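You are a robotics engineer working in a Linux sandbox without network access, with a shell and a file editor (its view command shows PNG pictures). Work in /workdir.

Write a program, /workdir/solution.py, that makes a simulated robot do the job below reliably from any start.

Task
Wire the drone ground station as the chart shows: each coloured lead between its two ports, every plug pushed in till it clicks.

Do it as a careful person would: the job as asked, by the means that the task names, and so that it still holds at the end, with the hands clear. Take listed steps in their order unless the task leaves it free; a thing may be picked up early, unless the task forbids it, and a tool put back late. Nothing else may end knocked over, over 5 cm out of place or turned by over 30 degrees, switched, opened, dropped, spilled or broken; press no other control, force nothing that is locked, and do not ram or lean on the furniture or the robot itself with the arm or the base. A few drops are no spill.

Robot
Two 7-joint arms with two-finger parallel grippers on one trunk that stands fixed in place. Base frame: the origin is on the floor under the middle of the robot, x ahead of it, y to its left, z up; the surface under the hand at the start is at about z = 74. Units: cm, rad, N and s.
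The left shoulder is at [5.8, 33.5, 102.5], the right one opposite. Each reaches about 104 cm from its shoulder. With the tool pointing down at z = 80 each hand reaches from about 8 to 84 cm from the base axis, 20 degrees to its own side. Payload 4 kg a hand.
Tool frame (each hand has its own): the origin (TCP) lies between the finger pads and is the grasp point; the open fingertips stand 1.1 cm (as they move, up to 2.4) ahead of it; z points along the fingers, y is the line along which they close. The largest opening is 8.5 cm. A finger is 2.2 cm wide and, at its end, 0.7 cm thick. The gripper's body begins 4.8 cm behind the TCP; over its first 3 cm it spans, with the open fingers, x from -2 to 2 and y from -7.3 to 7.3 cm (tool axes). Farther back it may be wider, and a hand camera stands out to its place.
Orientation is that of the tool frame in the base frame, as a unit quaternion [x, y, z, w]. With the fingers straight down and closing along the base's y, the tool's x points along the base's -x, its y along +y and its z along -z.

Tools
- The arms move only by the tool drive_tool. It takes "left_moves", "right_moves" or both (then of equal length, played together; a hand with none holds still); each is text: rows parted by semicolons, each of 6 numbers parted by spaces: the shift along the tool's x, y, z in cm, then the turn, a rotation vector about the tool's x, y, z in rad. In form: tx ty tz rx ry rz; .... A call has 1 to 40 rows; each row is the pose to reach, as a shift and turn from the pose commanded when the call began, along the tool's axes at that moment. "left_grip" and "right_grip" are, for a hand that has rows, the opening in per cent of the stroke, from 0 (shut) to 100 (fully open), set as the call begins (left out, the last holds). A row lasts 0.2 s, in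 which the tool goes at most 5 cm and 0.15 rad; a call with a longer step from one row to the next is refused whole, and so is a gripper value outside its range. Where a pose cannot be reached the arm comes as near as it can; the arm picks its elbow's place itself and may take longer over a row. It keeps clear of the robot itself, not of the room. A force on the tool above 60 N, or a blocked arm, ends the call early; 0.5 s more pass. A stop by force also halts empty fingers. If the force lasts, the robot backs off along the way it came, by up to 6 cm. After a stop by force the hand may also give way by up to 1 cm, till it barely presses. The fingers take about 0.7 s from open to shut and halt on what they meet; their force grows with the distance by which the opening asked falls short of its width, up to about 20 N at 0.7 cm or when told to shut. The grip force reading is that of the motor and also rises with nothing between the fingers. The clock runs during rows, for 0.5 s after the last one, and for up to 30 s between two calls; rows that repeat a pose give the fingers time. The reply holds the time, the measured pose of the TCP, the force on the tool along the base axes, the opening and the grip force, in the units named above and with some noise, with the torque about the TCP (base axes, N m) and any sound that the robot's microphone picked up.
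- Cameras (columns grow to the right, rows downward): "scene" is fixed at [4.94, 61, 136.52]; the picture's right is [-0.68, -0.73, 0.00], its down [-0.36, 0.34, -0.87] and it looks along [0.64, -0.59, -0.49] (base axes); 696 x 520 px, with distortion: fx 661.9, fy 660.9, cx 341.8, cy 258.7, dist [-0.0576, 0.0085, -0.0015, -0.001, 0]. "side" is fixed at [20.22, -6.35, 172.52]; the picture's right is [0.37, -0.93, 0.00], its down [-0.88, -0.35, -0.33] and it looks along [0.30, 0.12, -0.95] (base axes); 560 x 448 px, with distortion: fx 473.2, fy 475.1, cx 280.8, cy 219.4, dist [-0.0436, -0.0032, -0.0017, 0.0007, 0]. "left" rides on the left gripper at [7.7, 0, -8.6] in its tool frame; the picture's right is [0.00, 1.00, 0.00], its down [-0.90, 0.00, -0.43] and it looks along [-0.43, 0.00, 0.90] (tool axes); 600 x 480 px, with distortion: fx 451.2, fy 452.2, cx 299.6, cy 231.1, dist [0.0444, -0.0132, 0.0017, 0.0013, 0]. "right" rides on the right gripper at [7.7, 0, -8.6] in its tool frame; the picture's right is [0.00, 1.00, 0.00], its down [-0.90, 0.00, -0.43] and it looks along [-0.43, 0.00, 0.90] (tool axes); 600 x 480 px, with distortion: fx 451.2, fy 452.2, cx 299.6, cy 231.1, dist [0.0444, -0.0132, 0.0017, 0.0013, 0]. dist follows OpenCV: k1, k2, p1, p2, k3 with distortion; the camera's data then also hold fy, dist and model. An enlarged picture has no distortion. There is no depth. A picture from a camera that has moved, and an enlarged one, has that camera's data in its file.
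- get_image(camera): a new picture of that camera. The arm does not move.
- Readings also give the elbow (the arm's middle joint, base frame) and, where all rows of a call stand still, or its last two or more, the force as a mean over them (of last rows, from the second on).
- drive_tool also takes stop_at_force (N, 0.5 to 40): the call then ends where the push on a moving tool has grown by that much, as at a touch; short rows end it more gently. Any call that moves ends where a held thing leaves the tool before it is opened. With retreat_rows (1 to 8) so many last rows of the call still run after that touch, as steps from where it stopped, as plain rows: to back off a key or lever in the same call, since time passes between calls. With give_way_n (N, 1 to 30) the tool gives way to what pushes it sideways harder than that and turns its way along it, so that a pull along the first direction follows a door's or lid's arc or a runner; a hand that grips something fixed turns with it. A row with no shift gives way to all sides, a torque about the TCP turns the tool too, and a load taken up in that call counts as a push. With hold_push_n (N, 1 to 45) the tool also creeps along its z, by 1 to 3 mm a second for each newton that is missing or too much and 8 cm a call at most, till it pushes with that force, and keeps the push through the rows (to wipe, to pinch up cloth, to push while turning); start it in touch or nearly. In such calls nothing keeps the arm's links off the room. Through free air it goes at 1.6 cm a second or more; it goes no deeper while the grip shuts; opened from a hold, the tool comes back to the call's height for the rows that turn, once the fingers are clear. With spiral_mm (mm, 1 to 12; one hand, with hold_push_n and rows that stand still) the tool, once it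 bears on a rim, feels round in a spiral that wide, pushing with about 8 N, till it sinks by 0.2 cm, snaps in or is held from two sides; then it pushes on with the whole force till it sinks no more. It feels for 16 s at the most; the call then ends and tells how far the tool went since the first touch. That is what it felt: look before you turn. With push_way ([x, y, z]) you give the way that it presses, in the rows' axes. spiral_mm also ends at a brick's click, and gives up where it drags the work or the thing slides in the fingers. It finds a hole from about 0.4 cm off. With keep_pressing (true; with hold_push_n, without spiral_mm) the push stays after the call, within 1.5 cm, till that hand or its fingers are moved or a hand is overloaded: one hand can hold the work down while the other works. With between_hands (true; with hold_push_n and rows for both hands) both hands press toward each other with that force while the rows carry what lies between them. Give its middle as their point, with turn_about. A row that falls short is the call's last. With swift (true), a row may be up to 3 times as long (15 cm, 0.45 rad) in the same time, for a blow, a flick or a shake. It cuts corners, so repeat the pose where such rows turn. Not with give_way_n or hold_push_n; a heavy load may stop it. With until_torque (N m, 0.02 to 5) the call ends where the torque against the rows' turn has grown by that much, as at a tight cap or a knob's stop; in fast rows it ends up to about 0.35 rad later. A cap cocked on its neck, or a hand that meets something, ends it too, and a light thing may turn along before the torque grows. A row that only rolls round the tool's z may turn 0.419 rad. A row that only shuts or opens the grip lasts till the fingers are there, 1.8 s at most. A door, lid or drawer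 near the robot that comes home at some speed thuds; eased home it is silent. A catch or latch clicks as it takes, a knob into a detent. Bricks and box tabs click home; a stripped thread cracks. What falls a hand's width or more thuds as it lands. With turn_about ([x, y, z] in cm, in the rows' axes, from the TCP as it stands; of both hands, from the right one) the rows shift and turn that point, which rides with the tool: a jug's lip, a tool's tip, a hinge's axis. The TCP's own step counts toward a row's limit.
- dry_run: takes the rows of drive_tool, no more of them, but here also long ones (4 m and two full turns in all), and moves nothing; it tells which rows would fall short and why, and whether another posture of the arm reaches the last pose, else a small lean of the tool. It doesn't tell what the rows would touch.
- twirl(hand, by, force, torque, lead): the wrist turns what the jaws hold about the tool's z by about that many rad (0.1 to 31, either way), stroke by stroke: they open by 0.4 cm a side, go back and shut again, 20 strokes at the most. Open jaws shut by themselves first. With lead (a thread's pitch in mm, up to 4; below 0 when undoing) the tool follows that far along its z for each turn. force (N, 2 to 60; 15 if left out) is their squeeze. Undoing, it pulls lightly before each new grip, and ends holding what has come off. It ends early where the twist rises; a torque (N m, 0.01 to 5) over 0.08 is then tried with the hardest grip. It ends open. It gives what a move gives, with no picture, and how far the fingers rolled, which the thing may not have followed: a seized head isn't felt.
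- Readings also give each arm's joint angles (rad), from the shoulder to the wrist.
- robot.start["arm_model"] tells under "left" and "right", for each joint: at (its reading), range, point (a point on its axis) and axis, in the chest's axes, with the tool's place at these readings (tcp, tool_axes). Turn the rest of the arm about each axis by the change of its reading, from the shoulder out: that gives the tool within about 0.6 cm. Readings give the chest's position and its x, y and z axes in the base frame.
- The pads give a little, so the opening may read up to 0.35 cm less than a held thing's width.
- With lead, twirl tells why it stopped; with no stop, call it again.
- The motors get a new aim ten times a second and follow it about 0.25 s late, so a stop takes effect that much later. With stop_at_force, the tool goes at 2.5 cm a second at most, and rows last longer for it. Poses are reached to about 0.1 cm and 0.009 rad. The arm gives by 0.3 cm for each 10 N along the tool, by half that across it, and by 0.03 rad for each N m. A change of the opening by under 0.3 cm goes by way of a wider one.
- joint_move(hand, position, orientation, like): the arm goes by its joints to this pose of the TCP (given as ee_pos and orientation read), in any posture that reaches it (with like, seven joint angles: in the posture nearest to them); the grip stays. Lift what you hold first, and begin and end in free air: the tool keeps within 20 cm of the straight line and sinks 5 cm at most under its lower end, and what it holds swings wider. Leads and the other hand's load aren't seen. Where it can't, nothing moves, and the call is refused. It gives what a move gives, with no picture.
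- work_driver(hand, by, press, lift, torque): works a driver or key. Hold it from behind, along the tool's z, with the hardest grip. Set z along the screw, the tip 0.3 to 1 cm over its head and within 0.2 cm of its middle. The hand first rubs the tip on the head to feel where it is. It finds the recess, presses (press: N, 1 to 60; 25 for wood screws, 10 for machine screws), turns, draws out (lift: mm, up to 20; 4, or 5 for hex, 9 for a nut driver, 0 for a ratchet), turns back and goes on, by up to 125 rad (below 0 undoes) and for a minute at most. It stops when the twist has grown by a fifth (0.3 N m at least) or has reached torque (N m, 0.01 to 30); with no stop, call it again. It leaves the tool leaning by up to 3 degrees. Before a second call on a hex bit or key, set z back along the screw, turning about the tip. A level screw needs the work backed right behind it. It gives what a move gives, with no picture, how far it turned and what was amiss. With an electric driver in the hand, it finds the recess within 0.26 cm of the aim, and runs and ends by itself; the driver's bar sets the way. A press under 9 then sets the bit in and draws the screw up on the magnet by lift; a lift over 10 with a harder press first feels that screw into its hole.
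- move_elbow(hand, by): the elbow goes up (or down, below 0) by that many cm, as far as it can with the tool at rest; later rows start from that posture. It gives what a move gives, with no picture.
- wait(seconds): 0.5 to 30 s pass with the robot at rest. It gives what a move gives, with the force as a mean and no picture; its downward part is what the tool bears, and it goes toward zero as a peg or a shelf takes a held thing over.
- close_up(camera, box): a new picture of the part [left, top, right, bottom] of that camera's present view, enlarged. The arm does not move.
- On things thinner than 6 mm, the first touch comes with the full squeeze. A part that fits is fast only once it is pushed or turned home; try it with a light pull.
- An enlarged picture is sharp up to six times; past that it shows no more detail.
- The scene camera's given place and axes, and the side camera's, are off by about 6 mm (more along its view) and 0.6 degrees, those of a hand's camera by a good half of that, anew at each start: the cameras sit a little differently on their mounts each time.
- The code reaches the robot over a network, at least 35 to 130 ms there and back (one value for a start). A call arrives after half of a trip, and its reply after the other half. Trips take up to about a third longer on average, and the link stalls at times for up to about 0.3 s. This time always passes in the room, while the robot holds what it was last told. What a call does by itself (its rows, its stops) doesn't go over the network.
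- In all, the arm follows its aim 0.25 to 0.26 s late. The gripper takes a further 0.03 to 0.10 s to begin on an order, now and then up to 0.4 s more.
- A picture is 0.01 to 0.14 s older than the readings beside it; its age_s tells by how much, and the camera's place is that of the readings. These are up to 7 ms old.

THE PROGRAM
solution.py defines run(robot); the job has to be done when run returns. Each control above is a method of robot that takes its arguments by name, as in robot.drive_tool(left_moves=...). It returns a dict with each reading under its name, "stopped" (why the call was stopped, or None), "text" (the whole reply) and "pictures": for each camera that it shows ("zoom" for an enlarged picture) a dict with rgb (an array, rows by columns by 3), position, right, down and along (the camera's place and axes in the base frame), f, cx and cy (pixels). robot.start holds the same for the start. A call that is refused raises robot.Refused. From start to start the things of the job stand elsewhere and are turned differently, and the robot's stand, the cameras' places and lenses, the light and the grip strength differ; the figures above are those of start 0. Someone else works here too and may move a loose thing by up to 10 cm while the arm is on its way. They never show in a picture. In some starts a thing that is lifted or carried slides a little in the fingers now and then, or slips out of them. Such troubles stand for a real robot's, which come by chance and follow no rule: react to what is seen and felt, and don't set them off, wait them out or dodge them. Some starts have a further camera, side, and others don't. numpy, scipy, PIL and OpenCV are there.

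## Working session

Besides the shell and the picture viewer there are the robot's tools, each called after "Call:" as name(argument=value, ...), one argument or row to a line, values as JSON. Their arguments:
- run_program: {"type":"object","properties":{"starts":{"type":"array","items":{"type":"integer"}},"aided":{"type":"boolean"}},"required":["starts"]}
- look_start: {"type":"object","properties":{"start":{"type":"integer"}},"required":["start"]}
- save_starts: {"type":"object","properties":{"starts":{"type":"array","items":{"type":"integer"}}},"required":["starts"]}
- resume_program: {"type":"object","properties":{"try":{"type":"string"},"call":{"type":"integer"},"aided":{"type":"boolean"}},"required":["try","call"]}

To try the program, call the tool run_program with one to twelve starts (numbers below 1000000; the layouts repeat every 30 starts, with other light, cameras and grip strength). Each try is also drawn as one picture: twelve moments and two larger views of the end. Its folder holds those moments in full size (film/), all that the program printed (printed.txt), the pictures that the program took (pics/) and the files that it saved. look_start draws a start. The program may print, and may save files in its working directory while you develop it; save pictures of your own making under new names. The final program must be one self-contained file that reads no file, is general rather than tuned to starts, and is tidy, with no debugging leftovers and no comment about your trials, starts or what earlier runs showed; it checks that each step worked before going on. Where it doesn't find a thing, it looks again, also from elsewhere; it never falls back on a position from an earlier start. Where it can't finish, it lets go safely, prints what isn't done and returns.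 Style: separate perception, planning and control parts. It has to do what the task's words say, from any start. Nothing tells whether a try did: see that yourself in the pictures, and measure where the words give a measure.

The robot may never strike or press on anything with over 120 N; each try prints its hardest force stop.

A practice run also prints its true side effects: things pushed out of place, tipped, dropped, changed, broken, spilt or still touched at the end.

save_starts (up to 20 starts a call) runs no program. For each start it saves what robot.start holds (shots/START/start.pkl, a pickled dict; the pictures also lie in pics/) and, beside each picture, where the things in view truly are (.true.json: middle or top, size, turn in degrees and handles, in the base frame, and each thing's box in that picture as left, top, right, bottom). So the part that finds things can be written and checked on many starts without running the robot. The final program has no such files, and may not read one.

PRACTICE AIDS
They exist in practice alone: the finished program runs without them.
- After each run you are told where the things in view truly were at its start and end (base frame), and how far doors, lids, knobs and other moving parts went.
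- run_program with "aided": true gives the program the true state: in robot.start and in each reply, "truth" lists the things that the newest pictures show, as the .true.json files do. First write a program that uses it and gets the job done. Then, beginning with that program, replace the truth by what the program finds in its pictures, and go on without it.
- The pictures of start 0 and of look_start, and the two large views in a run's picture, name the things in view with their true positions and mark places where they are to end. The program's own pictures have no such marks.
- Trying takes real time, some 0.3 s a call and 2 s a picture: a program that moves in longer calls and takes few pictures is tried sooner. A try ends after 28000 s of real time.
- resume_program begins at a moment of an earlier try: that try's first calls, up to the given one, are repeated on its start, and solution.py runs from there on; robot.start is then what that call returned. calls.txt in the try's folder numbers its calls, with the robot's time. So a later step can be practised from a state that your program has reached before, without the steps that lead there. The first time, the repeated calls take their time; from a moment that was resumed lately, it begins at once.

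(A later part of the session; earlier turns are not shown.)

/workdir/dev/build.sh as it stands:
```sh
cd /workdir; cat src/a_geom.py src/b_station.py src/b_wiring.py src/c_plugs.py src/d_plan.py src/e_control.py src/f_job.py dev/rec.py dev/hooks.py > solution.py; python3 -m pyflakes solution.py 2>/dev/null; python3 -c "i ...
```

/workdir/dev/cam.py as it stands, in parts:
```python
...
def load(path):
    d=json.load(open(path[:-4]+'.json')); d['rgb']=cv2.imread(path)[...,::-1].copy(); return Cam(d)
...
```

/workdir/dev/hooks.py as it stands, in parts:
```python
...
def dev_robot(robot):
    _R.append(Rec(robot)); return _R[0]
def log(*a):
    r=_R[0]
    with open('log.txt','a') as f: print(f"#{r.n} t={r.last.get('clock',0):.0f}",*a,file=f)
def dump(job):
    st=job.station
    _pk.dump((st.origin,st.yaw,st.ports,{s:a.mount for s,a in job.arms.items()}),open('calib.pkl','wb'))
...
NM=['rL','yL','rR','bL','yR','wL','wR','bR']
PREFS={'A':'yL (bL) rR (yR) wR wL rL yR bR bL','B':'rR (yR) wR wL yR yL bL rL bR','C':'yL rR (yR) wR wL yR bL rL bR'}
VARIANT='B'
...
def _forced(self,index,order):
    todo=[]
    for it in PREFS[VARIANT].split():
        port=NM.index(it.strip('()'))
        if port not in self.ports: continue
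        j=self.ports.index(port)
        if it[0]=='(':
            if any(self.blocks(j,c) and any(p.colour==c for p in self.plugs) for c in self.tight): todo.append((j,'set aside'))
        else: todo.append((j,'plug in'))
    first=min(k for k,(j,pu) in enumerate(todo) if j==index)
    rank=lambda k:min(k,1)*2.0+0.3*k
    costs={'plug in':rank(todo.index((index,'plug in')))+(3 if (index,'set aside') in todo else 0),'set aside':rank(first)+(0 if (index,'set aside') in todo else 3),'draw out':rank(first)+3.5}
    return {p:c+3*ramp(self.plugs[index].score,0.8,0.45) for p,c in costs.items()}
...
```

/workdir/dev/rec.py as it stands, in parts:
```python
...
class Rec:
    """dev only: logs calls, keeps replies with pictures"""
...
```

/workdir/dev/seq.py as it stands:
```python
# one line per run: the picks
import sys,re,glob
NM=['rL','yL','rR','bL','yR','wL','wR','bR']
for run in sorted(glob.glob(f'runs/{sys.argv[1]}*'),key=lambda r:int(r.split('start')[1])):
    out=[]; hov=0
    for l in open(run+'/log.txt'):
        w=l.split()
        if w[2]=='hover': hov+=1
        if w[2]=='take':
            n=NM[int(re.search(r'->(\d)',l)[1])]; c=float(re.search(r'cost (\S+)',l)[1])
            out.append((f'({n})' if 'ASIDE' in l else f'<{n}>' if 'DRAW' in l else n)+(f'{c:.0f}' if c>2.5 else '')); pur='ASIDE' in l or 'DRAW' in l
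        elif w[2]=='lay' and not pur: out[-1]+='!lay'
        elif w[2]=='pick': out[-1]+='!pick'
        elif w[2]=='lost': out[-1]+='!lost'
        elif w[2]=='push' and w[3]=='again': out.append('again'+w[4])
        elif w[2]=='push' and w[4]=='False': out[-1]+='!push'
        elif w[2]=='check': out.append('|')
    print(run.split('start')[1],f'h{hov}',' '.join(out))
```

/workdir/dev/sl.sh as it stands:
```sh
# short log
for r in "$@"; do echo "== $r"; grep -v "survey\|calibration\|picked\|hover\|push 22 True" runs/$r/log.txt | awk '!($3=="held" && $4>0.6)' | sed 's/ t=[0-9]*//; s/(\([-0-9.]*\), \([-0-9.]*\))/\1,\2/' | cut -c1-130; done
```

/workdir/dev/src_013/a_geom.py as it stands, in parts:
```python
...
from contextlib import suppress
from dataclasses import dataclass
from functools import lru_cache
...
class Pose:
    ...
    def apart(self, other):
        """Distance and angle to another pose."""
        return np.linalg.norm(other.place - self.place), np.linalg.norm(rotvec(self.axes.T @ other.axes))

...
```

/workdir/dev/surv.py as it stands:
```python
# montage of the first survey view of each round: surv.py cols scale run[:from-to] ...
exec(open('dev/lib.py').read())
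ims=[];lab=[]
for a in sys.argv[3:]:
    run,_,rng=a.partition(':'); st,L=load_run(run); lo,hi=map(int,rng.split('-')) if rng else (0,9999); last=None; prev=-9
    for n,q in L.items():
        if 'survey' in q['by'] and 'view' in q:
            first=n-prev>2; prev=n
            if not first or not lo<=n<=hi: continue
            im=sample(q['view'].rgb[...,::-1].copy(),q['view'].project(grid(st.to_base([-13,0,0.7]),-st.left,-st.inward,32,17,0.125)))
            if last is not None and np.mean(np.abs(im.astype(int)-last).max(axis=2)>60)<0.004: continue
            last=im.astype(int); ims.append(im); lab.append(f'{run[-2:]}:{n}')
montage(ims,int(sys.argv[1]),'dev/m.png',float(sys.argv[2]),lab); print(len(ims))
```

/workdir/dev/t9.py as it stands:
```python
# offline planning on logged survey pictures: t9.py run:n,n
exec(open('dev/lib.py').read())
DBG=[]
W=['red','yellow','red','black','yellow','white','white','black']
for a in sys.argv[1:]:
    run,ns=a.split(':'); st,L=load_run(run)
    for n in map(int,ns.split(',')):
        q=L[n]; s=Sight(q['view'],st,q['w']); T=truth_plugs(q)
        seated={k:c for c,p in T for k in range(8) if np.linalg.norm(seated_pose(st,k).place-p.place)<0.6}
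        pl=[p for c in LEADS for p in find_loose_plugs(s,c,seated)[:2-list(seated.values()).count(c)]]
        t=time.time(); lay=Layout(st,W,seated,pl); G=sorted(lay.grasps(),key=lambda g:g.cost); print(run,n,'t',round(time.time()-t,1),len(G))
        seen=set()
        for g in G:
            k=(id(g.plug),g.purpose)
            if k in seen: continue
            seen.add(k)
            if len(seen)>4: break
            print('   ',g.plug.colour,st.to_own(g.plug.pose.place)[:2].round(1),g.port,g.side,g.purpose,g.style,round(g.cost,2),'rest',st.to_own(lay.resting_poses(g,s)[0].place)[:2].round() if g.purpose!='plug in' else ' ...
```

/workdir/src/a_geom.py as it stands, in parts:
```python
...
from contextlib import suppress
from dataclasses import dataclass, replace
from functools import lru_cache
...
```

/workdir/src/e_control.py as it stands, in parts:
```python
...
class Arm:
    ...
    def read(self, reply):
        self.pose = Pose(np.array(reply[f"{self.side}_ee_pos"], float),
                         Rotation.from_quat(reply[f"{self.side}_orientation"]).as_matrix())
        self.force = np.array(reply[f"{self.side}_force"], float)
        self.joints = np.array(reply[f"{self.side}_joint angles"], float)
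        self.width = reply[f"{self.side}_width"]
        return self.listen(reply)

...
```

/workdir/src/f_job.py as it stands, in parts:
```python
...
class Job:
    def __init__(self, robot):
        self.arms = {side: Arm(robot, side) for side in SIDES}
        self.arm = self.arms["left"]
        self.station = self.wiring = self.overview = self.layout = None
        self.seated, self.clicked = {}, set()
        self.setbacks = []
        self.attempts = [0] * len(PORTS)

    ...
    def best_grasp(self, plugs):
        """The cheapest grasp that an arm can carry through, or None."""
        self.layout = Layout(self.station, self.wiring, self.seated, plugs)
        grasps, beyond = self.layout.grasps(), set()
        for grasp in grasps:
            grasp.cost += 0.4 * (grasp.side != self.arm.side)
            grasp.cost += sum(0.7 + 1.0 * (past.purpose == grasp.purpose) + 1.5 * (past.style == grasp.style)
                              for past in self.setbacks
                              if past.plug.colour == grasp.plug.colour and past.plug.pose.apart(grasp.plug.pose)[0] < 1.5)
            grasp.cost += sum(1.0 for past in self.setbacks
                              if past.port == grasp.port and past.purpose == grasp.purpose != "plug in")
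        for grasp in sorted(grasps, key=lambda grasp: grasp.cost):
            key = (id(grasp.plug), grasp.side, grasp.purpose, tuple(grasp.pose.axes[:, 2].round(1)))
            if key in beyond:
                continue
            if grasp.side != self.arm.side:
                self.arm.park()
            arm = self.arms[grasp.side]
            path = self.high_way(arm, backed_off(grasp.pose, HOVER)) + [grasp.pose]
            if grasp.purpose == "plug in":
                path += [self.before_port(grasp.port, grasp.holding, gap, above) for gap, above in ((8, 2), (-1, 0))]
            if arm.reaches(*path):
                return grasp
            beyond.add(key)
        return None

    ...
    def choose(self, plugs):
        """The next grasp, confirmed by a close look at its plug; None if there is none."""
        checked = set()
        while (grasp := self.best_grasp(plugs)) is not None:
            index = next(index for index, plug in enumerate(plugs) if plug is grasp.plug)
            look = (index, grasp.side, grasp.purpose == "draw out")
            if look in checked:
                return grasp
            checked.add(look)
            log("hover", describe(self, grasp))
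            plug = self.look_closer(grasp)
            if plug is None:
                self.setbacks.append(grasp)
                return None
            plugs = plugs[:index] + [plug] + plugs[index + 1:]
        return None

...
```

Call:
run_program(
  starts=[20,21,22,23,24,25,26,27,28,29,1,2],
  aided=true,
)

```text
start 20: the program ran to its end; ended at 346 s after 198 calls; force stops 0; side effects: none; picture: runs/014_start20/film.png
truly, at the start (base frame, cm): black lead middle [26.2, 8.1, 74.2]; black plug middle [38.8, 29.5, 74.7], turned -90.0 degrees; black plug middle [38.5, -13.5, 74.7], turned -90.0 degrees; yellow lead middle [33.4, 7.0, 74.4]; yellow plug middle [42.8, 24.9, 74.7], turned -78.0 degrees; yellow plug middle [46.4, -7.8, 74.7], turned -86.0 degrees; red lead middle [33.7, 8.5, 74.4]; red plug middle [42.8, 19.9, 74.7], turned -92.0 degrees; red plug middle [42.5, -3.1, 74.7], turned -92.0 degrees; white lead middle [40.2, 5.5, 74.3]; white plug middle [42.0, 14.5, 74.6], turned -55.0 degrees; white plug middle [49.4, 3.9, 74.6], turned -55.0 degrees; battery cell middle [45.0, -29.4, 78.0], turned -90.0 degrees; battery cell middle [39.8, -29.4, 78.0], turned -90.0 degrees; battery cell middle [50.2, -29.4, 78.0], turned -90.0 degrees; battery cell middle [45.0, -34.6, 78.0], turned -90.0 degrees
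truly, at the end (base frame, cm): black lead middle [37.1, -0.7, 75.2]; black plug middle [52.5, 12.2, 77.6], turned -90.0 degrees; black plug middle [52.5, -16.5, 77.7], turned -90.0 degrees; yellow lead middle [41.8, 18.2, 75.5]; yellow plug middle [52.7, 25.6, 77.6], turned -91.0 degrees; yellow plug middle [52.7, 4.2, 77.6], turned -90.0 degrees; red lead middle [42.6, 22.8, 75.9]; red plug middle [52.5, 31.0, 77.7], turned -90.0 degrees; red plug middle [52.5, 17.6, 77.6], turned -90.0 degrees; white lead middle [45.4, -5.7, 77.3]; white plug middle [52.5, -1.2, 77.7], turned -90.0 degrees; white plug middle [52.5, -10.1, 77.7], turned -89.0 degrees; cell spacer middle [37.1, -51.0, 76.0], turned -90.0 degrees; contact board middle [30.9, -51.0, 76.3], turned -90.0 degrees; pack parts board middle [34.0, -51.0, 74.7], turned -90.0 degrees; battery cell middle [39.8, -34.6, 78.0], turned -90.0 degrees
red plug clicked into supply DC A
white plug clicked into monitor SCREEN
white plug clicked into recorder SCREEN
yellow plug clicked into recorder VIDEO IN
yellow plug clicked into receiver VIDEO OUT
black plug clicked into supply DC B
red plug clicked into receiver DC IN
black plug clicked into monitor DC IN
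All eight plugs are in.

start 21: the program ran to its end; ended at 443 s after 233 calls; force stops 0; side effects: none; picture: runs/014_start21/film.png
truly, at the start (base frame, cm): 
truly, at the end (base frame, cm): 
red plug clicked into supply DC A
white plug clicked into monitor SCREEN
white plug clicked into recorder SCREEN
yellow plug clicked into recorder VIDEO IN
black plug clicked into supply DC B
black plug clicked into monitor DC IN
yellow plug clicked into receiver VIDEO OUT
red plug clicked into receiver DC IN
All eight plugs are in.

start 22: the program ran to its end; ended at 415 s after 246 calls; force stops 0; side effects: none; picture: runs/014_start22/film.png
truly, at the start (base frame, cm): black lead middle [39.9, 5.7, 74.3]; black plug middle [47.5, 28.9, 74.7], turned -79.0 degrees; black plug middle [56.4, -13.0, 74.7], turned -79.0 degrees; yellow lead middle [35.5, 6.5, 74.3]; yellow plug middle [45.6, 23.6, 74.7], turned -86.0 degrees; yellow plug middle [47.5, -9.3, 74.7], turned -87.0 degrees; red lead middle [41.6, 6.1, 74.3]; red plug middle [49.2, 18.5, 74.7], turned -84.0 degrees; red plug middle [51.7, -4.4, 74.7], turned -84.0 degrees; white lead middle [43.7, 8.7, 74.3]; white plug middle [51.7, 13.3, 74.6], turned -105.0 degrees; white plug middle [48.4, 0.7, 74.6], turned -105.0 degrees; battery cell middle [44.8, -29.4, 78.0], turned -90.0 degrees; battery cell middle [50.0, -29.4, 78.0], turned -90.0 degrees; battery cell middle [55.2, -29.4, 78.0], turned -90.0 degrees; battery cell middle [44.8, -34.6, 78.0], turned -90.0 degrees
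truly, at the end (base frame, cm): black lead middle [43.6, 2.1, 75.2]; black plug middle [57.5, 12.2, 77.6], turned -90.0 degrees; black plug middle [57.5, -16.5, 77.7], turned -90.0 degrees; yellow lead middle [45.5, 16.8, 75.6]; yellow plug middle [57.7, 25.6, 77.6], turned -91.0 degrees; yellow plug middle [57.7, 4.2, 77.6], turned -90.0 degrees; red lead middle [47.3, 23.7, 75.7]; red plug middle [57.5, 31.0, 77.6], turned -90.0 degrees; red plug middle [57.5, 17.5, 77.5], turned -87.0 degrees; white lead middle [50.4, -5.6, 77.3]; white plug middle [57.5, -1.2, 77.7], turned -91.0 degrees; white plug middle [57.5, -10.1, 77.7], turned -89.0 degrees; cell spacer middle [42.1, -51.0, 76.0], turned -90.0 degrees; contact board middle [35.9, -51.0, 76.3], turned -90.0 degrees; pack parts board middle [39.0, -51.0, 74.7], turned -90.0 degrees; battery cell middle [44.8, -34.6, 78.0], turned -90.0 degrees
red plug clicked into supply DC A
white plug clicked into monitor SCREEN
white plug clicked into recorder SCREEN
yellow plug clicked into recorder VIDEO IN
yellow plug clicked into receiver VIDEO OUT
black plug clicked into supply DC B
red plug clicked into receiver DC IN
black plug clicked into monitor DC IN
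All eight plugs are in.

start 23: the program did not end by itself; ended at 353 s after 200 calls; force stops 0; side effects: none; picture: runs/014_start23/film.png
truly, at the start (base frame, cm): black lead middle [33.9, 14.2, 74.3]; black plug middle [48.7, 34.1, 74.7], turned -97.0 degrees; black plug middle [43.7, -8.6, 74.7], turned -97.0 degrees; yellow lead middle [39.6, 12.1, 74.3]; yellow plug middle [51.9, 27.7, 74.7], turned -95.0 degrees; yellow plug middle [49.3, -5.2, 74.7], turned -95.0 degrees; red lead middle [41.3, 12.8, 74.3]; red plug middle [49.9, 24.5, 74.7], turned -89.0 degrees; red plug middle [50.5, 1.5, 74.7], turned -89.0 degrees; white lead middle [44.4, 13.8, 74.3]; white plug middle [52.0, 19.0, 74.6], turned -100.0 degrees; white plug middle [49.7, 6.2, 74.6], turned -100.0 degrees; battery cell middle [44.8, -24.4, 78.0], turned -90.0 degrees; battery cell middle [50.0, -24.4, 78.0], turned -90.0 degrees; battery cell middle [44.8, -29.6, 78.0], turned -90.0 degrees; battery cell middle [55.2, -24.4, 78.0], turned -90.0 degrees
truly, at the end (base frame, cm): black lead middle [42.2, 4.1, 75.2]; black plug middle [57.5, 17.2, 77.6], turned -90.0 degrees; black plug middle [57.5, -11.5, 77.6], turned -90.0 degrees; yellow lead middle [38.5, 14.1, 74.8]; yellow plug middle [43.4, 25.6, 74.7], turned -95.0 degrees; yellow plug middle [57.7, 9.2, 77.6], turned -90.0 degrees; red lead middle [40.9, 23.7, 75.3]; red plug middle [40.6, 23.7, 74.8], turned -144.0 degrees; red plug middle [57.5, 22.6, 77.6], turned -90.0 degrees; white lead middle [50.4, -0.7, 77.1]; white plug middle [57.5, 3.8, 77.6], turned -90.0 degrees; white plug middle [57.5, -5.1, 77.7], turned -88.0 degrees
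red plug clicked into supply DC A
white plug clicked into monitor SCREEN
white plug clicked into recorder SCREEN
yellow plug clicked into recorder VIDEO IN
black plug clicked into monitor DC IN
black plug clicked into supply DC B

start 24: the program ran to its end; ended at 386 s after 225 calls; force stops 0; side effects: none; picture: runs/014_start24/film.png
truly, at the start (base frame, cm): black lead middle [36.5, 0.5, 74.3]; black plug middle [44.6, 24.0, 74.7], turned -79.0 degrees; black plug middle [52.7, -18.3, 74.7], turned -79.0 degrees; yellow lead middle [39.9, -7.0, 74.4]; yellow plug middle [54.5, 8.6, 74.7], turned -97.0 degrees; yellow plug middle [50.3, -24.1, 74.7], turned -97.0 degrees; red lead middle [39.1, 4.9, 74.3]; red plug middle [50.4, 14.2, 74.7], turned -103.0 degrees; red plug middle [45.3, -8.2, 74.7], turned -103.0 degrees; white lead middle [41.8, 0.9, 74.3]; white plug middle [46.0, 9.1, 74.6], turned -72.0 degrees; white plug middle [50.1, -3.2, 74.6], turned -72.0 degrees; battery cell middle [44.8, -34.4, 78.0], turned -90.0 degrees; battery cell middle [50.0, -34.4, 78.0], turned -90.0 degrees; battery cell middle [55.2, -34.4, 78.0], turned -90.0 degrees; battery cell middle [44.8, -39.6, 78.0], turned -90.0 degrees
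truly, at the end (base frame, cm): black lead middle [42.1, -6.0, 75.3]; black plug middle [57.5, 7.2, 77.6], turned -90.0 degrees; black plug middle [57.5, -21.5, 77.6], turned -90.0 degrees; yellow lead middle [43.9, 10.5, 75.4]; yellow plug middle [57.7, 20.6, 77.6], turned -93.0 degrees; yellow plug middle [57.7, -0.8, 77.6], turned -90.0 degrees; red lead middle [49.5, 20.7, 77.2]; red plug middle [57.5, 26.0, 77.7], turned 90.0 degrees; red plug middle [57.5, 12.6, 77.6], turned -90.0 degrees; white lead middle [50.4, -10.6, 77.1]; white plug middle [57.5, -6.1, 77.7], turned -92.0 degrees; white plug middle [57.5, -15.1, 77.6], turned -88.0 degrees; cell spacer middle [42.1, -56.0, 76.0], turned -90.0 degrees; contact board middle [35.9, -56.0, 76.3], turned -90.0 degrees; pack parts board middle [39.0, -56.0, 74.7], turned -90.0 degrees; battery cell middle [44.8, -39.6, 78.0], turned -90.0 degrees
red plug clicked into supply DC A
white plug clicked into monitor SCREEN
yellow plug clicked into recorder VIDEO IN
yellow plug clicked into receiver VIDEO OUT
black plug clicked into monitor DC IN
white plug clicked into recorder SCREEN
red plug clicked into receiver DC IN
black plug clicked into supply DC B
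All eight plugs are in.

start 25: the program ran to its end; ended at 355 s after 211 calls; force stops 0; side effects: none; picture: runs/014_start25/film.png
truly, at the start (base frame, cm): black lead middle [28.5, -5.8, 74.2]; black plug middle [35.9, 17.9, 74.7], turned -77.0 degrees; black plug middle [45.4, -24.0, 74.7], turned -77.0 degrees; yellow lead middle [31.3, -2.4, 74.3]; yellow plug middle [43.2, 13.5, 74.7], turned -93.0 degrees; yellow plug middle [41.4, -19.5, 74.7], turned -93.0 degrees; red lead middle [36.4, -1.5, 74.3]; red plug middle [46.2, 9.3, 74.7], turned -94.0 degrees; red plug middle [44.5, -13.6, 74.7], turned -94.0 degrees; white lead middle [37.5, -0.8, 74.3]; white plug middle [45.1, 4.4, 74.6], turned -100.0 degrees; white plug middle [42.8, -8.4, 74.6], turned -100.0 degrees; battery cell middle [45.0, -39.4, 78.0], turned -90.0 degrees; battery cell middle [50.2, -39.4, 78.0], turned -90.0 degrees; battery cell middle [39.8, -39.4, 78.0], turned -90.0 degrees; battery cell middle [45.0, -44.6, 78.0], turned -90.0 degrees
truly, at the end (base frame, cm): 
red plug clicked into supply DC A
white plug clicked into monitor SCREEN
white plug clicked into recorder SCREEN
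yellow plug clicked into recorder VIDEO IN
red plug clicked into receiver DC IN
yellow plug clicked into receiver VIDEO OUT
black plug clicked into supply DC B
black plug clicked into monitor DC IN
All eight plugs are in.

start 26: the program ran to its end; ended at 363 s after 220 calls; force stops 0; side effects: none; picture: runs/014_start26/film.png
truly, at the start (base frame, cm): black lead middle [41.8, -1.7, 74.3]; black plug middle [53.0, 20.5, 74.7], turned -87.0 degrees; black plug middle [55.4, -22.4, 74.7], turned -87.0 degrees; yellow lead middle [46.2, -2.8, 74.3]; yellow plug middle [55.6, 14.1, 74.7], turned -89.0 degrees; yellow plug middle [58.3, -18.6, 74.7], turned -87.0 degrees; red lead middle [44.5, 1.2, 74.5]; red plug middle [56.0, 10.0, 74.7], turned -105.0 degrees; red plug middle [50.1, -12.3, 74.7], turned -105.0 degrees; white lead middle [52.5, -2.1, 74.3]; white plug middle [59.8, 3.6, 74.6], turned -97.0 degrees; white plug middle [58.2, -9.3, 74.6], turned -97.0 degrees; battery cell middle [49.8, -39.4, 78.0], turned -90.0 degrees; battery cell middle [55.0, -39.4, 78.0], turned -90.0 degrees; battery cell middle [60.2, -39.4, 78.0], turned -90.0 degrees; battery cell middle [49.8, -44.6, 78.0], turned -90.0 degrees
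truly, at the end (base frame, cm): black lead middle [47.1, -13.0, 75.3]; black plug middle [62.5, 2.2, 77.7], turned -90.0 degrees; black plug middle [62.5, -26.5, 77.6], turned -90.0 degrees; yellow lead middle [50.4, 3.2, 75.3]; yellow plug middle [62.7, 15.6, 77.6], turned -90.0 degrees; yellow plug middle [62.7, -5.8, 77.6], turned -90.0 degrees; red lead middle [52.4, 14.0, 76.1]; red plug middle [62.5, 21.0, 77.7], turned -90.0 degrees; red plug middle [62.5, 7.6, 77.6], turned -90.0 degrees; white lead middle [55.4, -15.6, 77.3]; white plug middle [62.5, -11.1, 77.7], turned -91.0 degrees; white plug middle [62.5, -20.1, 77.7], turned -89.0 degrees; contact board middle [40.9, -61.0, 76.3], turned -90.0 degrees; battery cell middle [49.8, -44.6, 78.0], turned -90.0 degrees; cell spacer middle [47.1, -61.0, 76.0], turned -90.0 degrees; pack parts board middle [44.0, -61.0, 74.7], turned -90.0 degrees
red plug clicked into supply DC A
white plug clicked into monitor SCREEN
white plug clicked into recorder SCREEN
yellow plug clicked into recorder VIDEO IN
yellow plug clicked into receiver VIDEO OUT
black plug clicked into monitor DC IN
black plug clicked into supply DC B
red plug clicked into receiver DC IN
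All eight plugs are in.

start 27: the program ran to its end; ended at 374 s after 223 calls; force stops 0; side effects: none; picture: runs/014_start27/film.png
truly, at the start (base frame, cm): black lead middle [31.4, -9.6, 74.3]; black plug middle [40.2, 13.1, 74.7], turned -81.0 degrees; black plug middle [47.5, -29.2, 74.7], turned -84.0 degrees; yellow lead middle [34.0, -7.5, 74.3]; yellow plug middle [46.3, 8.2, 74.7], turned -93.0 degrees; yellow plug middle [43.6, -24.7, 74.7], turned -94.0 degrees; red lead middle [33.8, -8.2, 74.5]; red plug middle [42.5, 3.4, 74.7], turned -89.0 degrees; red plug middle [42.9, -19.6, 74.7], turned -89.0 degrees; white lead middle [38.3, -7.4, 74.3]; white plug middle [44.2, -0.2, 74.6], turned -84.0 degrees; white plug middle [45.5, -13.2, 74.6], turned -84.0 degrees; battery cell middle [45.0, -44.4, 78.0], turned -90.0 degrees; battery cell middle [50.2, -44.4, 78.0], turned -90.0 degrees; battery cell middle [39.8, -44.4, 78.0], turned -90.0 degrees; battery cell middle [45.0, -49.6, 78.0], turned -90.0 degrees
truly, at the end (base frame, cm): black lead middle [36.9, -16.5, 75.2]; black plug middle [52.5, -2.8, 77.7], turned -90.0 degrees; black plug middle [52.5, -31.5, 77.7], turned -90.0 degrees; yellow lead middle [40.2, -0.2, 75.5]; yellow plug middle [52.7, 10.6, 77.6], turned -90.0 degrees; yellow plug middle [52.7, -10.8, 77.6], turned -90.0 degrees; red lead middle [49.5, 13.2, 77.9]; red plug middle [52.2, 16.1, 77.7], turned 89.0 degrees; red plug middle [52.5, 2.6, 77.6], turned -90.0 degrees; white lead middle [45.4, -20.8, 77.4]; white plug middle [52.5, -16.2, 77.7], turned -90.0 degrees; white plug middle [52.4, -25.2, 77.7], turned -87.0 degrees; battery cell middle [39.8, -49.6, 78.0], turned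 -90.0 degrees; battery cell middle [45.0, -49.6, 78.0], turned -90.0 degrees; battery cell middle [39.8, -44.4, 78.0], turned -90.0 degrees; battery cell middle [45.0, -44.4, 78.0], turned -90.0 degrees
red plug clicked into supply DC A
white plug clicked into monitor SCREEN
white plug clicked into recorder SCREEN
yellow plug clicked into recorder VIDEO IN
yellow plug clicked into receiver VIDEO OUT
red plug clicked into receiver DC IN
black plug clicked into supply DC B
black plug clicked into monitor DC IN
All eight plugs are in.

start 28: the program ran to its end; ended at 393 s after 254 calls; force stops 0; side effects: none; picture: runs/014_start28/film.png
truly, at the start (base frame, cm): black lead middle [44.0, 7.9, 74.3]; black plug middle [56.8, 28.9, 74.7], turned -91.0 degrees; black plug middle [54.8, -14.0, 74.7], turned -91.0 degrees; yellow lead middle [43.2, 6.0, 74.4]; yellow plug middle [54.4, 22.3, 74.7], turned -91.0 degrees; yellow plug middle [54.2, -10.6, 74.7], turned -91.0 degrees; red lead middle [49.7, 8.0, 74.3]; red plug middle [59.7, 18.5, 74.7], turned -97.0 degrees; red plug middle [57.2, -4.4, 74.7], turned -96.0 degrees; white lead middle [46.8, 9.1, 74.6]; white plug middle [55.1, 13.5, 74.6], turned -106.0 degrees; white plug middle [51.4, 1.3, 74.7], turned -104.0 degrees; battery cell middle [49.8, -29.4, 78.0], turned -90.0 degrees; battery cell middle [55.0, -29.4, 78.0], turned -90.0 degrees; battery cell middle [49.8, -34.6, 78.0], turned -90.0 degrees; battery cell middle [60.2, -29.4, 78.0], turned -90.0 degrees
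truly, at the end (base frame, cm): black lead middle [54.3, 6.4, 76.2]; black plug middle [61.5, 14.1, 75.4], turned -116.0 degrees; black plug middle [62.5, -16.5, 77.6], turned -91.0 degrees; yellow lead middle [50.2, 13.7, 75.3]; yellow plug middle [62.7, 25.6, 77.6], turned -90.0 degrees; yellow plug middle [62.7, 4.2, 77.6], turned -90.0 degrees; red lead middle [57.4, 28.3, 76.6]; red plug middle [62.5, 31.0, 77.6], turned 90.0 degrees; red plug middle [62.5, 17.7, 77.6], turned -91.0 degrees; white lead middle [55.4, -5.5, 76.8]; white plug middle [62.5, -1.1, 77.7], turned -91.0 degrees; white plug middle [62.5, -10.1, 77.5], turned -90.0 degrees; contact board middle [40.9, -51.0, 76.3], turned -90.0 degrees; cell spacer middle [47.1, -51.0, 76.0], turned -90.0 degrees; pack parts board middle [44.0, -51.0, 74.7], turned -90.0 degrees; battery cell middle [49.8, -34.6, 78.0], turned -90.0 degrees
red plug clicked into supply DC A
white plug clicked into monitor SCREEN
white plug clicked into recorder SCREEN
black plug clicked into supply DC B
yellow plug clicked into recorder VIDEO IN
black plug clicked into monitor DC IN
yellow plug clicked into receiver VIDEO OUT
red plug clicked into receiver DC IN
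Not done: no way was found to take the remaining plugs. Still without a plug: supply DC B.

start 29: the program ran to its end; ended at 349 s after 203 calls; force stops 0; side effects: none; picture: runs/014_start29/film.png
truly, at the start (base frame, cm): black lead middle [41.9, -3.4, 74.3]; black plug middle [53.3, 18.1, 74.7], turned -91.0 degrees; black plug middle [54.4, -24.9, 74.7], turned -90.0 degrees; yellow lead middle [42.3, -5.3, 74.3]; yellow plug middle [49.7, 12.2, 74.7], turned -87.0 degrees; yellow plug middle [55.8, -20.5, 74.7], turned -80.0 degrees; red lead middle [47.9, -2.5, 74.3]; red plug middle [57.0, 8.8, 74.7], turned -91.0 degrees; red plug middle [56.6, -14.2, 74.7], turned -91.0 degrees; white lead middle [46.6, -0.9, 74.6]; white plug middle [54.0, 4.7, 74.6], turned -96.0 degrees; white plug middle [52.2, -8.2, 74.6], turned -96.0 degrees; battery cell middle [49.8, -39.4, 78.0], turned -90.0 degrees; battery cell middle [55.0, -39.4, 78.0], turned -90.0 degrees; battery cell middle [60.2, -39.4, 78.0], turned -90.0 degrees; battery cell middle [49.8, -44.6, 78.0], turned -90.0 degrees
truly, at the end (base frame, cm): black lead middle [50.6, -5.8, 75.4]; black plug middle [62.5, 2.2, 77.6], turned -91.0 degrees; black plug middle [62.5, -26.5, 77.6], turned -90.0 degrees; yellow lead middle [50.5, 5.1, 75.2]; yellow plug middle [62.7, 15.6, 77.6], turned -90.0 degrees; yellow plug middle [62.7, -5.8, 77.6], turned -90.0 degrees; red lead middle [52.7, 13.0, 75.5]; red plug middle [62.5, 21.0, 77.6], turned -90.0 degrees; red plug middle [62.5, 7.6, 77.5], turned -89.0 degrees; white lead middle [55.4, -15.6, 77.3]; white plug middle [62.5, -11.2, 77.7], turned -91.0 degrees; white plug middle [62.5, -20.1, 77.7], turned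 -89.0 degrees; battery cell middle [49.8, -44.6, 78.0], turned -90.0 degrees; contact board middle [40.9, -61.0, 76.3], turned -90.0 degrees; cell spacer middle [47.1, -61.0, 76.0], turned -90.0 degrees; pack parts board middle [44.0, -61.0, 74.7], turned -90.0 degrees
red plug clicked into supply DC A
white plug clicked into monitor SCREEN
white plug clicked into recorder SCREEN
yellow plug clicked into recorder VIDEO IN
black plug clicked into supply DC B
yellow plug clicked into receiver VIDEO OUT
black plug clicked into monitor DC IN
red plug clicked into receiver DC IN
All eight plugs are in.

start 1: the program ran to its end; ended at 370 s after 221 calls; force stops 0; side effects: none; picture: runs/014_start1/film.png
truly, at the start (base frame, cm): black lead middle [37.2, 1.3, 74.3]; black plug middle [50.8, 22.0, 74.7], turned -93.0 degrees; black plug middle [48.3, -20.9, 74.7], turned -93.0 degrees; yellow lead middle [46.3, -3.8, 74.3]; yellow plug middle [56.0, 12.6, 74.7], turned -85.0 degrees; yellow plug middle [58.9, -20.3, 74.7], turned -85.0 degrees; red lead middle [47.9, -1.9, 74.3]; red plug middle [57.4, 9.1, 74.7], turned -93.0 degrees; red plug middle [56.2, -13.8, 74.7], turned -93.0 degrees; white lead middle [52.1, -3.0, 74.3]; white plug middle [58.2, 3.9, 74.6], turned -86.0 degrees; white plug middle [59.1, -9.1, 74.6], turned -86.0 degrees; battery cell middle [49.8, -39.4, 78.0], turned -90.0 degrees; battery cell middle [55.0, -39.4, 78.0], turned -90.0 degrees; battery cell middle [60.2, -39.4, 78.0], turned -90.0 degrees; battery cell middle [49.8, -44.6, 78.0], turned -90.0 degrees
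truly, at the end (base frame, cm): black lead middle [47.3, -10.4, 75.3]; black plug middle [62.5, 2.2, 77.6], turned -90.0 degrees; black plug middle [62.5, -26.5, 77.6], turned -90.0 degrees; yellow lead middle [49.7, 5.8, 75.3]; yellow plug middle [62.7, 15.6, 77.6], turned -90.0 degrees; yellow plug middle [62.7, -5.8, 77.6], turned -90.0 degrees; red lead middle [52.4, 13.9, 76.1]; red plug middle [62.5, 21.0, 77.7], turned -90.0 degrees; red plug middle [62.5, 7.6, 77.6], turned -90.0 degrees; white lead middle [55.4, -15.7, 77.2]; white plug middle [62.5, -11.2, 77.7], turned -90.0 degrees; white plug middle [62.5, -20.1, 77.7], turned -89.0 degrees; contact board middle [40.9, -61.0, 76.3], turned -90.0 degrees; battery cell middle [49.8, -44.6, 78.0], turned -90.0 degrees; cell spacer middle [47.1, -61.0, 76.0], turned -90.0 degrees; pack parts board middle [44.0, -61.0, 74.7], turned -90.0 degrees
red plug clicked into supply DC A
white plug clicked into monitor SCREEN
white plug clicked into recorder SCREEN
yellow plug clicked into recorder VIDEO IN
yellow plug clicked into receiver VIDEO OUT
black plug clicked into supply DC B
black plug clicked into monitor DC IN
red plug clicked into receiver DC IN
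All eight plugs are in.

start 2: the program ran to its end; ended at 400 s after 242 calls; force stops 0; side effects: none; picture: runs/014_start2/film.png
truly, at the start (base frame, cm): black lead middle [34.0, 10.8, 74.3]; black plug middle [50.1, 29.6, 74.7], turned -101.0 degrees; black plug middle [42.3, -12.6, 74.7], turned -101.0 degrees; yellow lead middle [39.8, 10.8, 74.3]; yellow plug middle [53.7, 24.9, 74.7], turned -101.0 degrees; yellow plug middle [47.5, -7.5, 74.7], turned -101.0 degrees; red lead middle [45.5, 8.6, 74.3]; red plug middle [54.5, 20.5, 74.7], turned -87.0 degrees; red plug middle [54.2, -2.5, 74.7], turned -86.0 degrees; white lead middle [46.9, 10.2, 74.4]; white plug middle [56.4, 11.6, 74.6], turned -124.0 degrees; white plug middle [47.7, 0.9, 74.7], turned -130.0 degrees; battery cell middle [44.8, -29.4, 78.0], turned -90.0 degrees; battery cell middle [50.0, -29.4, 78.0], turned -90.0 degrees; battery cell middle [55.2, -29.4, 78.0], turned -90.0 degrees; battery cell middle [44.8, -34.6, 78.0], turned -90.0 degrees
truly, at the end (base frame, cm): black lead middle [42.3, -2.8, 75.2]; black plug middle [57.5, 12.2, 77.7], turned -90.0 degrees; black plug middle [57.5, -16.5, 77.6], turned -90.0 degrees; yellow lead middle [45.7, 17.3, 75.3]; yellow plug middle [57.7, 25.7, 77.6], turned -91.0 degrees; yellow plug middle [57.7, 4.2, 77.6], turned -90.0 degrees; red lead middle [47.5, 24.1, 75.8]; red plug middle [57.5, 31.0, 77.6], turned -90.0 degrees; red plug middle [57.5, 17.6, 77.6], turned -90.0 degrees; white lead middle [50.4, -5.6, 77.3]; white plug middle [57.5, -1.1, 77.7], turned -90.0 degrees; white plug middle [57.5, -10.1, 77.7], turned -89.0 degrees; cell spacer middle [42.1, -51.0, 76.0], turned -90.0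 degrees; contact board middle [35.9, -51.0, 76.3], turned -90.0 degrees; pack parts board middle [39.0, -51.0, 74.7], turned -90.0 degrees; battery cell middle [44.8, -34.6, 78.0], turned -90.0 degrees
red plug clicked into supply DC A
white plug clicked into monitor SCREEN
white plug clicked into recorder SCREEN
yellow plug clicked into recorder VIDEO IN
yellow plug clicked into receiver VIDEO OUT
black plug clicked into monitor DC IN
black plug clicked into supply DC B
red plug clicked into receiver DC IN
All eight plugs are in.
```

```bash
cd /workdir; python3 dev/seq.py 014; tail -20 runs/014_start23/printed.txt; sh dev/sl.sh 014_start23 014_start28; python3 dev/surv.py 6 0.5 014_start23 014_start28 014_start24 014_start27
```

```text
1 h10 rR (yR) wR wL yR yL bL bR3 (rL)4 rL |
2 h11 rR (yR) wR wL yR yL bR3 <bL>5 bL <rL>6 rL |
20 h9 rR (yR) wR wL yR yL bL rL bR |
21 h12 rR (yR) wR wL yR bL3 bR3 yL <rL>5 rL!push |
22 h12 rR (yR) wR wL yR yL bL <rL>5 rL3 <bR>4 bR |
23 h11 rR (yR) wR wL yR bR3 <yL>4 bL3 <rL>9
24 h12 rR wR yR yL3 rL3!pick bR3 <wL>4 wL <bL>4 rL bL |
25 h11 rR (yR) wR wL yR rL3 yL bL | bR4 |
26 h11 rR (yR) wR wL yR yL3 bR4 <bL>4 bL rL |
27 h11 rR (yR) wR wL yR yL rL3!push <bL>4 bL bR |
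28 h13 rR wR3 wL bL3 yR bR3 <yL>4 yL5 | rL |
29 h10 rR (yR) wR wL yR bL yL bR3 rL6 |
red plug clicked into supply DC A
white plug clicked into monitor SCREEN
white plug clicked into recorder SCREEN
yellow plug clicked into recorder VIDEO IN
black plug clicked into monitor DC IN
black plug clicked into supply DC B
== 014_start23
#31 take r -8.5,-11.5,1 s0.88 ->2 right 0.45,-0.15  cost 0.50 cl [0.0, 0.0]
#50 take y -10.0,-18.3,-4 s0.91 ->4 right 0.2,-0.15 SET ASIDE cost 0.05 cl [0.0, 0.0]
#56 lay down [-19.  -11.    0.7]
#66 take w -9.2,-6.9,-10 s0.83 ->6 right 0.45,-0.15  cost 0.31 cl [0.0, 0.0]
#85 take w -10.5,-2.7,45 s0.85 z1.1 ->5 right 0.2,-0.15  cost 0.14 cl [0.0, 0.0]
#104 take y -19.0,-11.0,12 s0.92 ->4 right 0.2,-0.15  cost 0.09 cl [0.0, 0.0]
#123 take b -15.3,-21.7,-7 s0.90 ->7 right 0.45,-0.15  cost 3.25 cl [0.0, 0.0]
#146 take y -7.2,14.6,-6 s0.88 ->1 left 0.0,2 DRAW OUT cost 3.99 cl [0.6, 1.5]
#151 lay down [-15.    5.    0.7]
#153 drawn None [ 0.6  0.6 -0.1] 0.34
#161 take b -15.3,16.9,17 s0.89 ->3 left 0.2,-0.15  cost 2.91 cl [0.0, 0.0]
#189 take r -17.3,6.6,-54 s0.73 ->0 right 0.2,12 DRAW OUT cost 8.86 cl [4.8, 4.8]
#194 lay down [-18.   12.    0.7]
#196 drawn None [ 0.1 -0.7  0.2] 0.26
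== 014_start28
#29 take r -6.9,-12.5,-6 s0.90 ->2 right 0.45,-0.15  cost 0.35 cl [0.0, 0.0]
#51 take w -12.8,-6.8,-17 s0.86 ->6 right 0.45,-0.15  cost 2.60 cl [0.0, 0.0]
#70 take w -11.2,-3.0,45 s0.88 ->5 right 0.2,-0.15  cost 2.40 cl [0.0, 0.0]
#90 take b -7.1,20.8,-1 s0.90 ->3 left 0.2,-0.15  cost 2.74 cl [0.0, 0.0]
#109 take y -10.0,-18.7,3 s0.91 ->4 left 0.2,-0.15  cost 2.18 cl [1.0, 0.1]
#128 take b -9.1,-22.1,0 s0.91 ->7 left 0.45,-0.15  cost 2.92 cl [0.0, 0.0]
#151 take y -8.4,14.2,9 s0.91 ->1 left 0.2,2 DRAW OUT cost 3.86 cl [1.4, 0.6]
#156 lay down [-14.    5.    0.7]
#158 drawn None [-0.8 -0.4  0.4] 0.22
#172 take y -14.2,6.8,3 s0.91 ->1 left 0.2,-0.55  cost 5.10 cl [0.8, 1.3]
#189 check {1: 0.2, 2: 0.15, 3: inf, 4: 0.1, 5: -0.05, 6: -0.0, 7: 0.15} [(1, 0.91, 0.2, True), (2, 0.87, 0.15, True), (4, 0.92, 0
#201 take r -12.0,7.0,-40 s0.91 ->0 left 0.2,-0.15  cost 0.19 cl [0.1, 0.1]
#234 check {0: -0.1, 1: 0.1, 2: 0.15, 3: inf, 4: 0.1, 5: -0.05, 6: -0.05, 7: 0.2} [(0, 0.91, -0.1, True), (1, 0.91, 0.1, True), (2
42
```

View /workdir/dev/m.png

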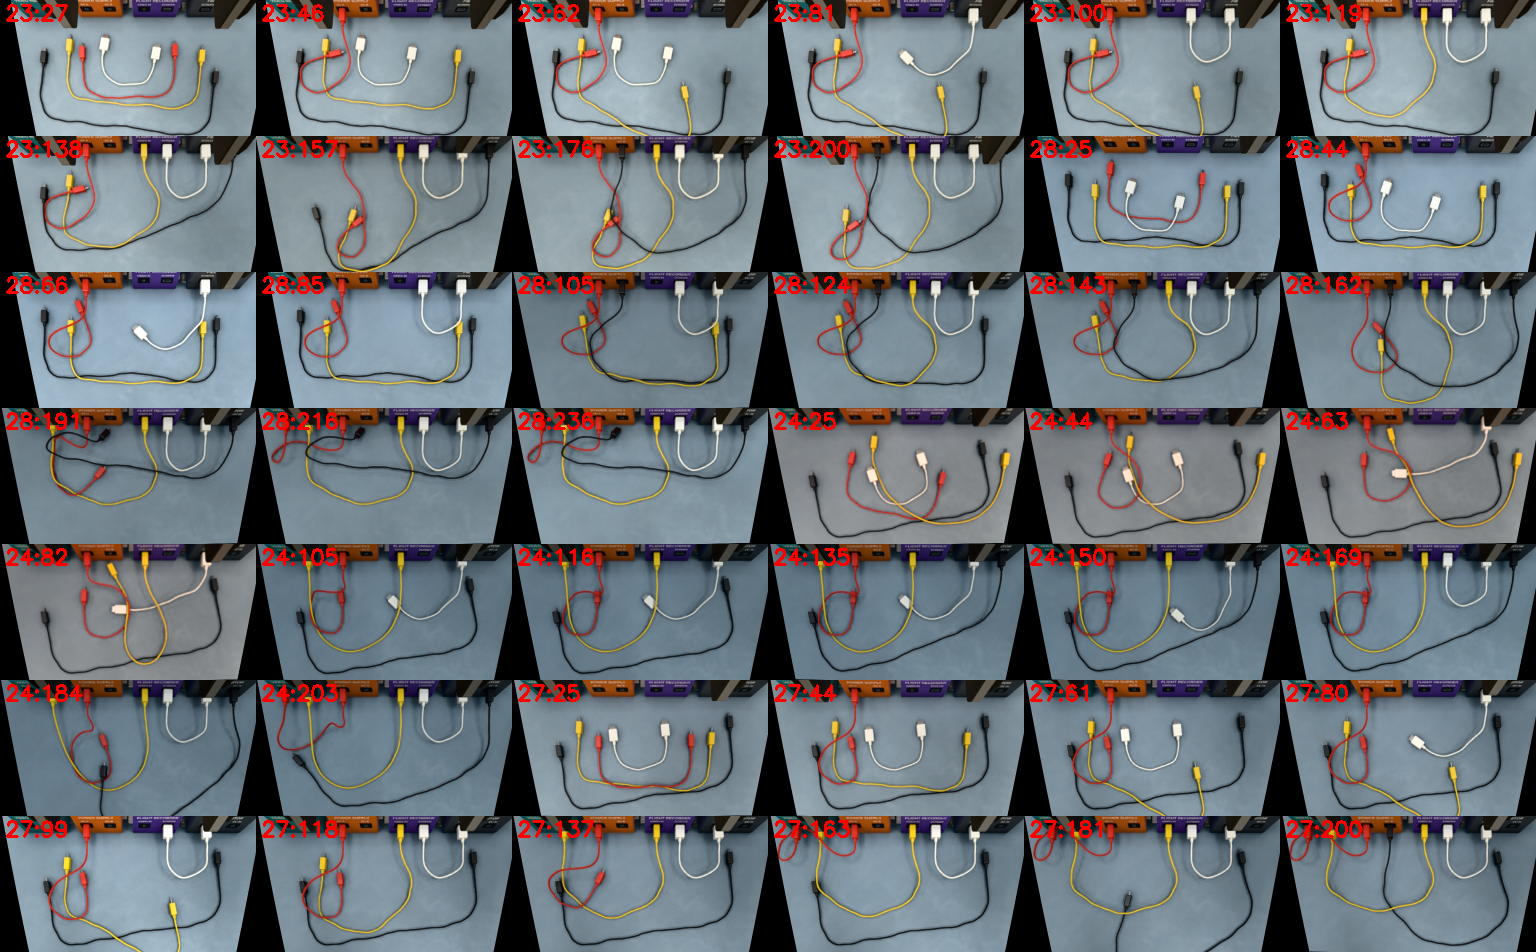

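```bash
cd /workdir; tail -4 runs/014_start23/trace.txt | cut -c1-250; tail -2 runs/014_start23/calls.txt; tail -3 runs/014_start23/log.txt; ls -la runs/014_start23; free -m; dmesg 2>/dev/null | tail -3; cat /sys/fs/cgroup/memory.events /sys/fs/cgroup/memory.max /sys/fs/cgroup/memory.peak 2>/dev/null; /usr/bin/time -v python3 dev/t9.py 014_start23:200 2>&1 | grep -v "^\s*[A-LN-Z]" | tail -12
```

```text
197 [562] 348.3 drive r {'right_grip': 30.0} [32.39, 27.81, 77.4] F [0.5, 0.3, -0.5] w 2.61 j [1.1, 1.4, -0.6, 0.3, 0.6, 1.7, 0.1] []
198 [563] 349.6 drive r {} [32.42, 28.61, 82.5] F [0.2, 0.7, -0.4] w 2.61 j [1.2, 1.4, -0.6, 0.0, 0.6, 1.9, 0.2] ['right hand out of reach, approached as far as the arm can: row 3 (row 3: joint 4 at its end (1 is at the shoulder); short by 1.3 cm and
199 [565] 353.4 drive r {'right_grip': 100.0} [40.16, 9.33, 109.36] F [0.1, 0.0, -0.3] w 8.48 j [0.5, 0.8, -1.1, 0.7, 0.6, 1.9, 1.9] []
200 get_image r []
199 353.4 s drive_tool
200 353.4 s get_image
#193 t=343 picked -0.05 0.26
#194 t=343 lay down [-18.   12.    0.7]
#196 t=347 drawn None [ 0.1 -0.7  0.2] 0.26
total 14408
drwxr-xr-x  4 agent agent     4096 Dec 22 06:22 .
drwxr-xr-x 60 agent agent     4096 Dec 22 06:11 ..
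-rw-r--r--  1 agent agent      604 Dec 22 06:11 calib.pkl
-rw-r--r--  1 agent agent     4311 Jan  1  1970 calls.txt
drwxr-xr-x  2 agent agent     4096 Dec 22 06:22 film
-rw-r--r--  1 agent agent  1472578 Jan  1  1970 film.png
-rw-r--r--  1 agent agent 13118008 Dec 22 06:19 log.pkl
-rw-r--r--  1 agent agent     4279 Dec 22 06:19 log.txt
drwxr-xr-x  2 agent agent     4096 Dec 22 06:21 pics
-rw-r--r--  1 agent agent      230 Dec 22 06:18 printed.txt
-rw-r--r--  1 agent agent    82601 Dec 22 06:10 solution.py
-rw-r--r--  1 agent agent    20937 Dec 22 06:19 trace.txt
               total        used        free      shared  buff/cache   available
Mem:            3984         356        3430          13         421        3627
Swap:              0           0           0
bash: line 117: /usr/bin/time: No such file or directory
```

```bash
cd /workdir; cat > dev/mem.py <<'E'
import resource
exec(open('dev/t9.py').read())
print('maxrss MB',resource.getrusage(resource.RUSAGE_SELF).ru_maxrss/1024)
E
timeout 300 python3 dev/mem.py 014_start23:200; echo rc $?; cat runs/014_start23/printed.txt; for r in runs/014*; do echo $r $(tail -1 $r/trace.txt | cut -c1-30) $(stat -c %y $r/trace.txt | cut -c12-19); done
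```

```text
014_start23 200 t 0.8 132
    yellow [-15.8  12.5] 1 left set aside (0.0, 0.15) 3.02 rest [-14.   3.]
    red [-18.4  10.7] 0 left draw out (0.2, 4) 4.05 rest [-17.  17.]
    yellow [-15.8  12.5] 1 right draw out (0.2, 6) 4.98 rest [-17.   2.]
maxrss MB 208.31640625
rc 0
red plug clicked into supply DC A
white plug clicked into monitor SCREEN
white plug clicked into recorder SCREEN
yellow plug clicked into recorder VIDEO IN
black plug clicked into monitor DC IN
black plug clicked into supply DC B
runs/014_start1 221 [774] 369.8 drive r {} [40 06:22:19
runs/014_start2 242 [797] 400.2 drive l {} [40 06:23:40
runs/014_start20 198 [678] 346.2 drive l {} [40 06:22:25
runs/014_start21 233 [924] 443.0 drive r {} [39 06:26:32
runs/014_start22 246 [795] 414.6 drive l {} [40 06:23:38
runs/014_start23 200 get_image r [] 06:19:47
runs/014_start24 225 [811] 386.4 drive l {} [40 06:23:00
runs/014_start25 211 [677] 354.9 drive l {} [39 06:22:21
runs/014_start26 220 [732] 363.1 drive r {} [40 06:23:14
runs/014_start27 223 [800] 374.4 drive r {} [40 06:22:46
runs/014_start28 254 [838] 393.4 drive l {} [40 06:23:26
runs/014_start29 203 [721] 348.5 drive r {} [40 06:22:24
```

```bash
cd /workdir; python3 - <<'E'
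p='src/f_job.py'; s=open(p).read()
s=s.replace('''        self.setbacks = []
''','''        self.tried = []
''')
s=s.replace('''            grasp.cost += 0.4 * (grasp.side != self.arm.side)
            grasp.cost += sum(0.7 + 1.0 * (past.purpose == grasp.purpose) + 1.5 * (past.style == grasp.style)
                              for past in self.setbacks
                              if past.plug.colour == grasp.plug.colour and past.plug.pose.apart(grasp.plug.pose)[0] < 1.5)
            grasp.cost += sum(1.0 for past in self.setbacks
                              if past.port == grasp.port and past.purpose == grasp.purpose != "plug in")
''','''            grasp.cost += 0.4 * (grasp.side != self.arm.side) + sum(grasp.repeats(past) for past in self.tried)
''')
s=s.replace("self.setbacks.append(grasp)","self.tried.append(grasp.noted())")
open(p,'w').write(s)
p='src/d_plan.py'; s=open(p).read()
s+='''
    def noted(self):
        """A copy to remember, without the pictures."""
        return replace(self, plug=replace(self.plug, sights=()))

    def repeats(self, past):
        """What it costs to try again something like a past grasp."""
        if past.plug.colour != self.plug.colour:
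            return 0.0
        unmoved = np.linalg.norm(past.plug.pose.place - self.plug.pose.place) < 1.5
        cost = unmoved * (0.7 + 1.0 * (past.purpose == self.purpose) + 1.5 * (past.style == self.style))
        return cost + 1.0 * (past.port == self.port and past.purpose == self.purpose != "plug in")
'''
open(p,'w').write(s)
p='src/a_geom.py'; s=open(p).read()
s=s.replace("from dataclasses import dataclass","from dataclasses import dataclass, replace")
open(p,'w').write(s)
p='dev/hooks.py'; s=open(p).read()
s=s.replace("""'C':'yL rR (yR) wR wL yR bL rL bR'}""","""'C':'yL rR (yR) wR wL yR bL rL bR',
'D':'yL (bL) rL rR (yR) wR wL yR bR bL','E':'rL rR (yR) wR wL yL yR bR bL'}""")
s=s.replace("""    _R.append(Rec(robot)); return _R[0]""","""    global VARIANT
    VARIANT='DE'[int(abs(robot.start['left_ee_pos'][0])*100+0.5)%2]
    _R.append(Rec(robot)); log('variant',VARIANT,_os.getcwd()); return _R[0]""")
s=s.replace("""f"#{r.n} t={r.last.get('clock',0):.0f}",*a,file=f)""","""f"#{r.n} t={r.last.get('clock',0):.0f}",*a,file=f)
    import resource
    with open('mem.txt','w') as f: print(resource.getrusage(resource.RUSAGE_SELF).ru_maxrss//1024,file=f)""")
s=s.replace("min(k,1)*2.0+0.3*k","min(k,1)*2.5+0.3*k")
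open(p,'w').write(s)
p='dev/seq.py'; s=open(p).read()
s=s.replace("        if w[2]=='hover': hov+=1","        if w[2]=='variant': out.append('['+w[3]+']')\n        if w[2]=='hover': hov+=1")
open(p,'w').write(s)
E
sh dev/build.sh; python3 - <<'E'
import pickle,glob
for k in range(30):
    try: s=pickle.load(open(f'/workdir/shots/{k}/start.pkl','rb')); print(k,'DE'[int(abs(s['left_ee_pos'][0])*100+0.5)%2],end='; ')
    except Exception as e: print(k,e)
E
```

```text
0 D; 1 D; 2 D; 3 D; 4 D; 5 D; 6 E; 7 D; 8 D; 9 E; 10 D; 11 E; 12 D; 13 D; 14 E; 15 E; 16 D; 17 E; 18 D; 19 E; 20 E; 21 D; 22 E; 23 D; 24 D; 25 E; 26 D; 27 D; 28 D; 29 E; 
```

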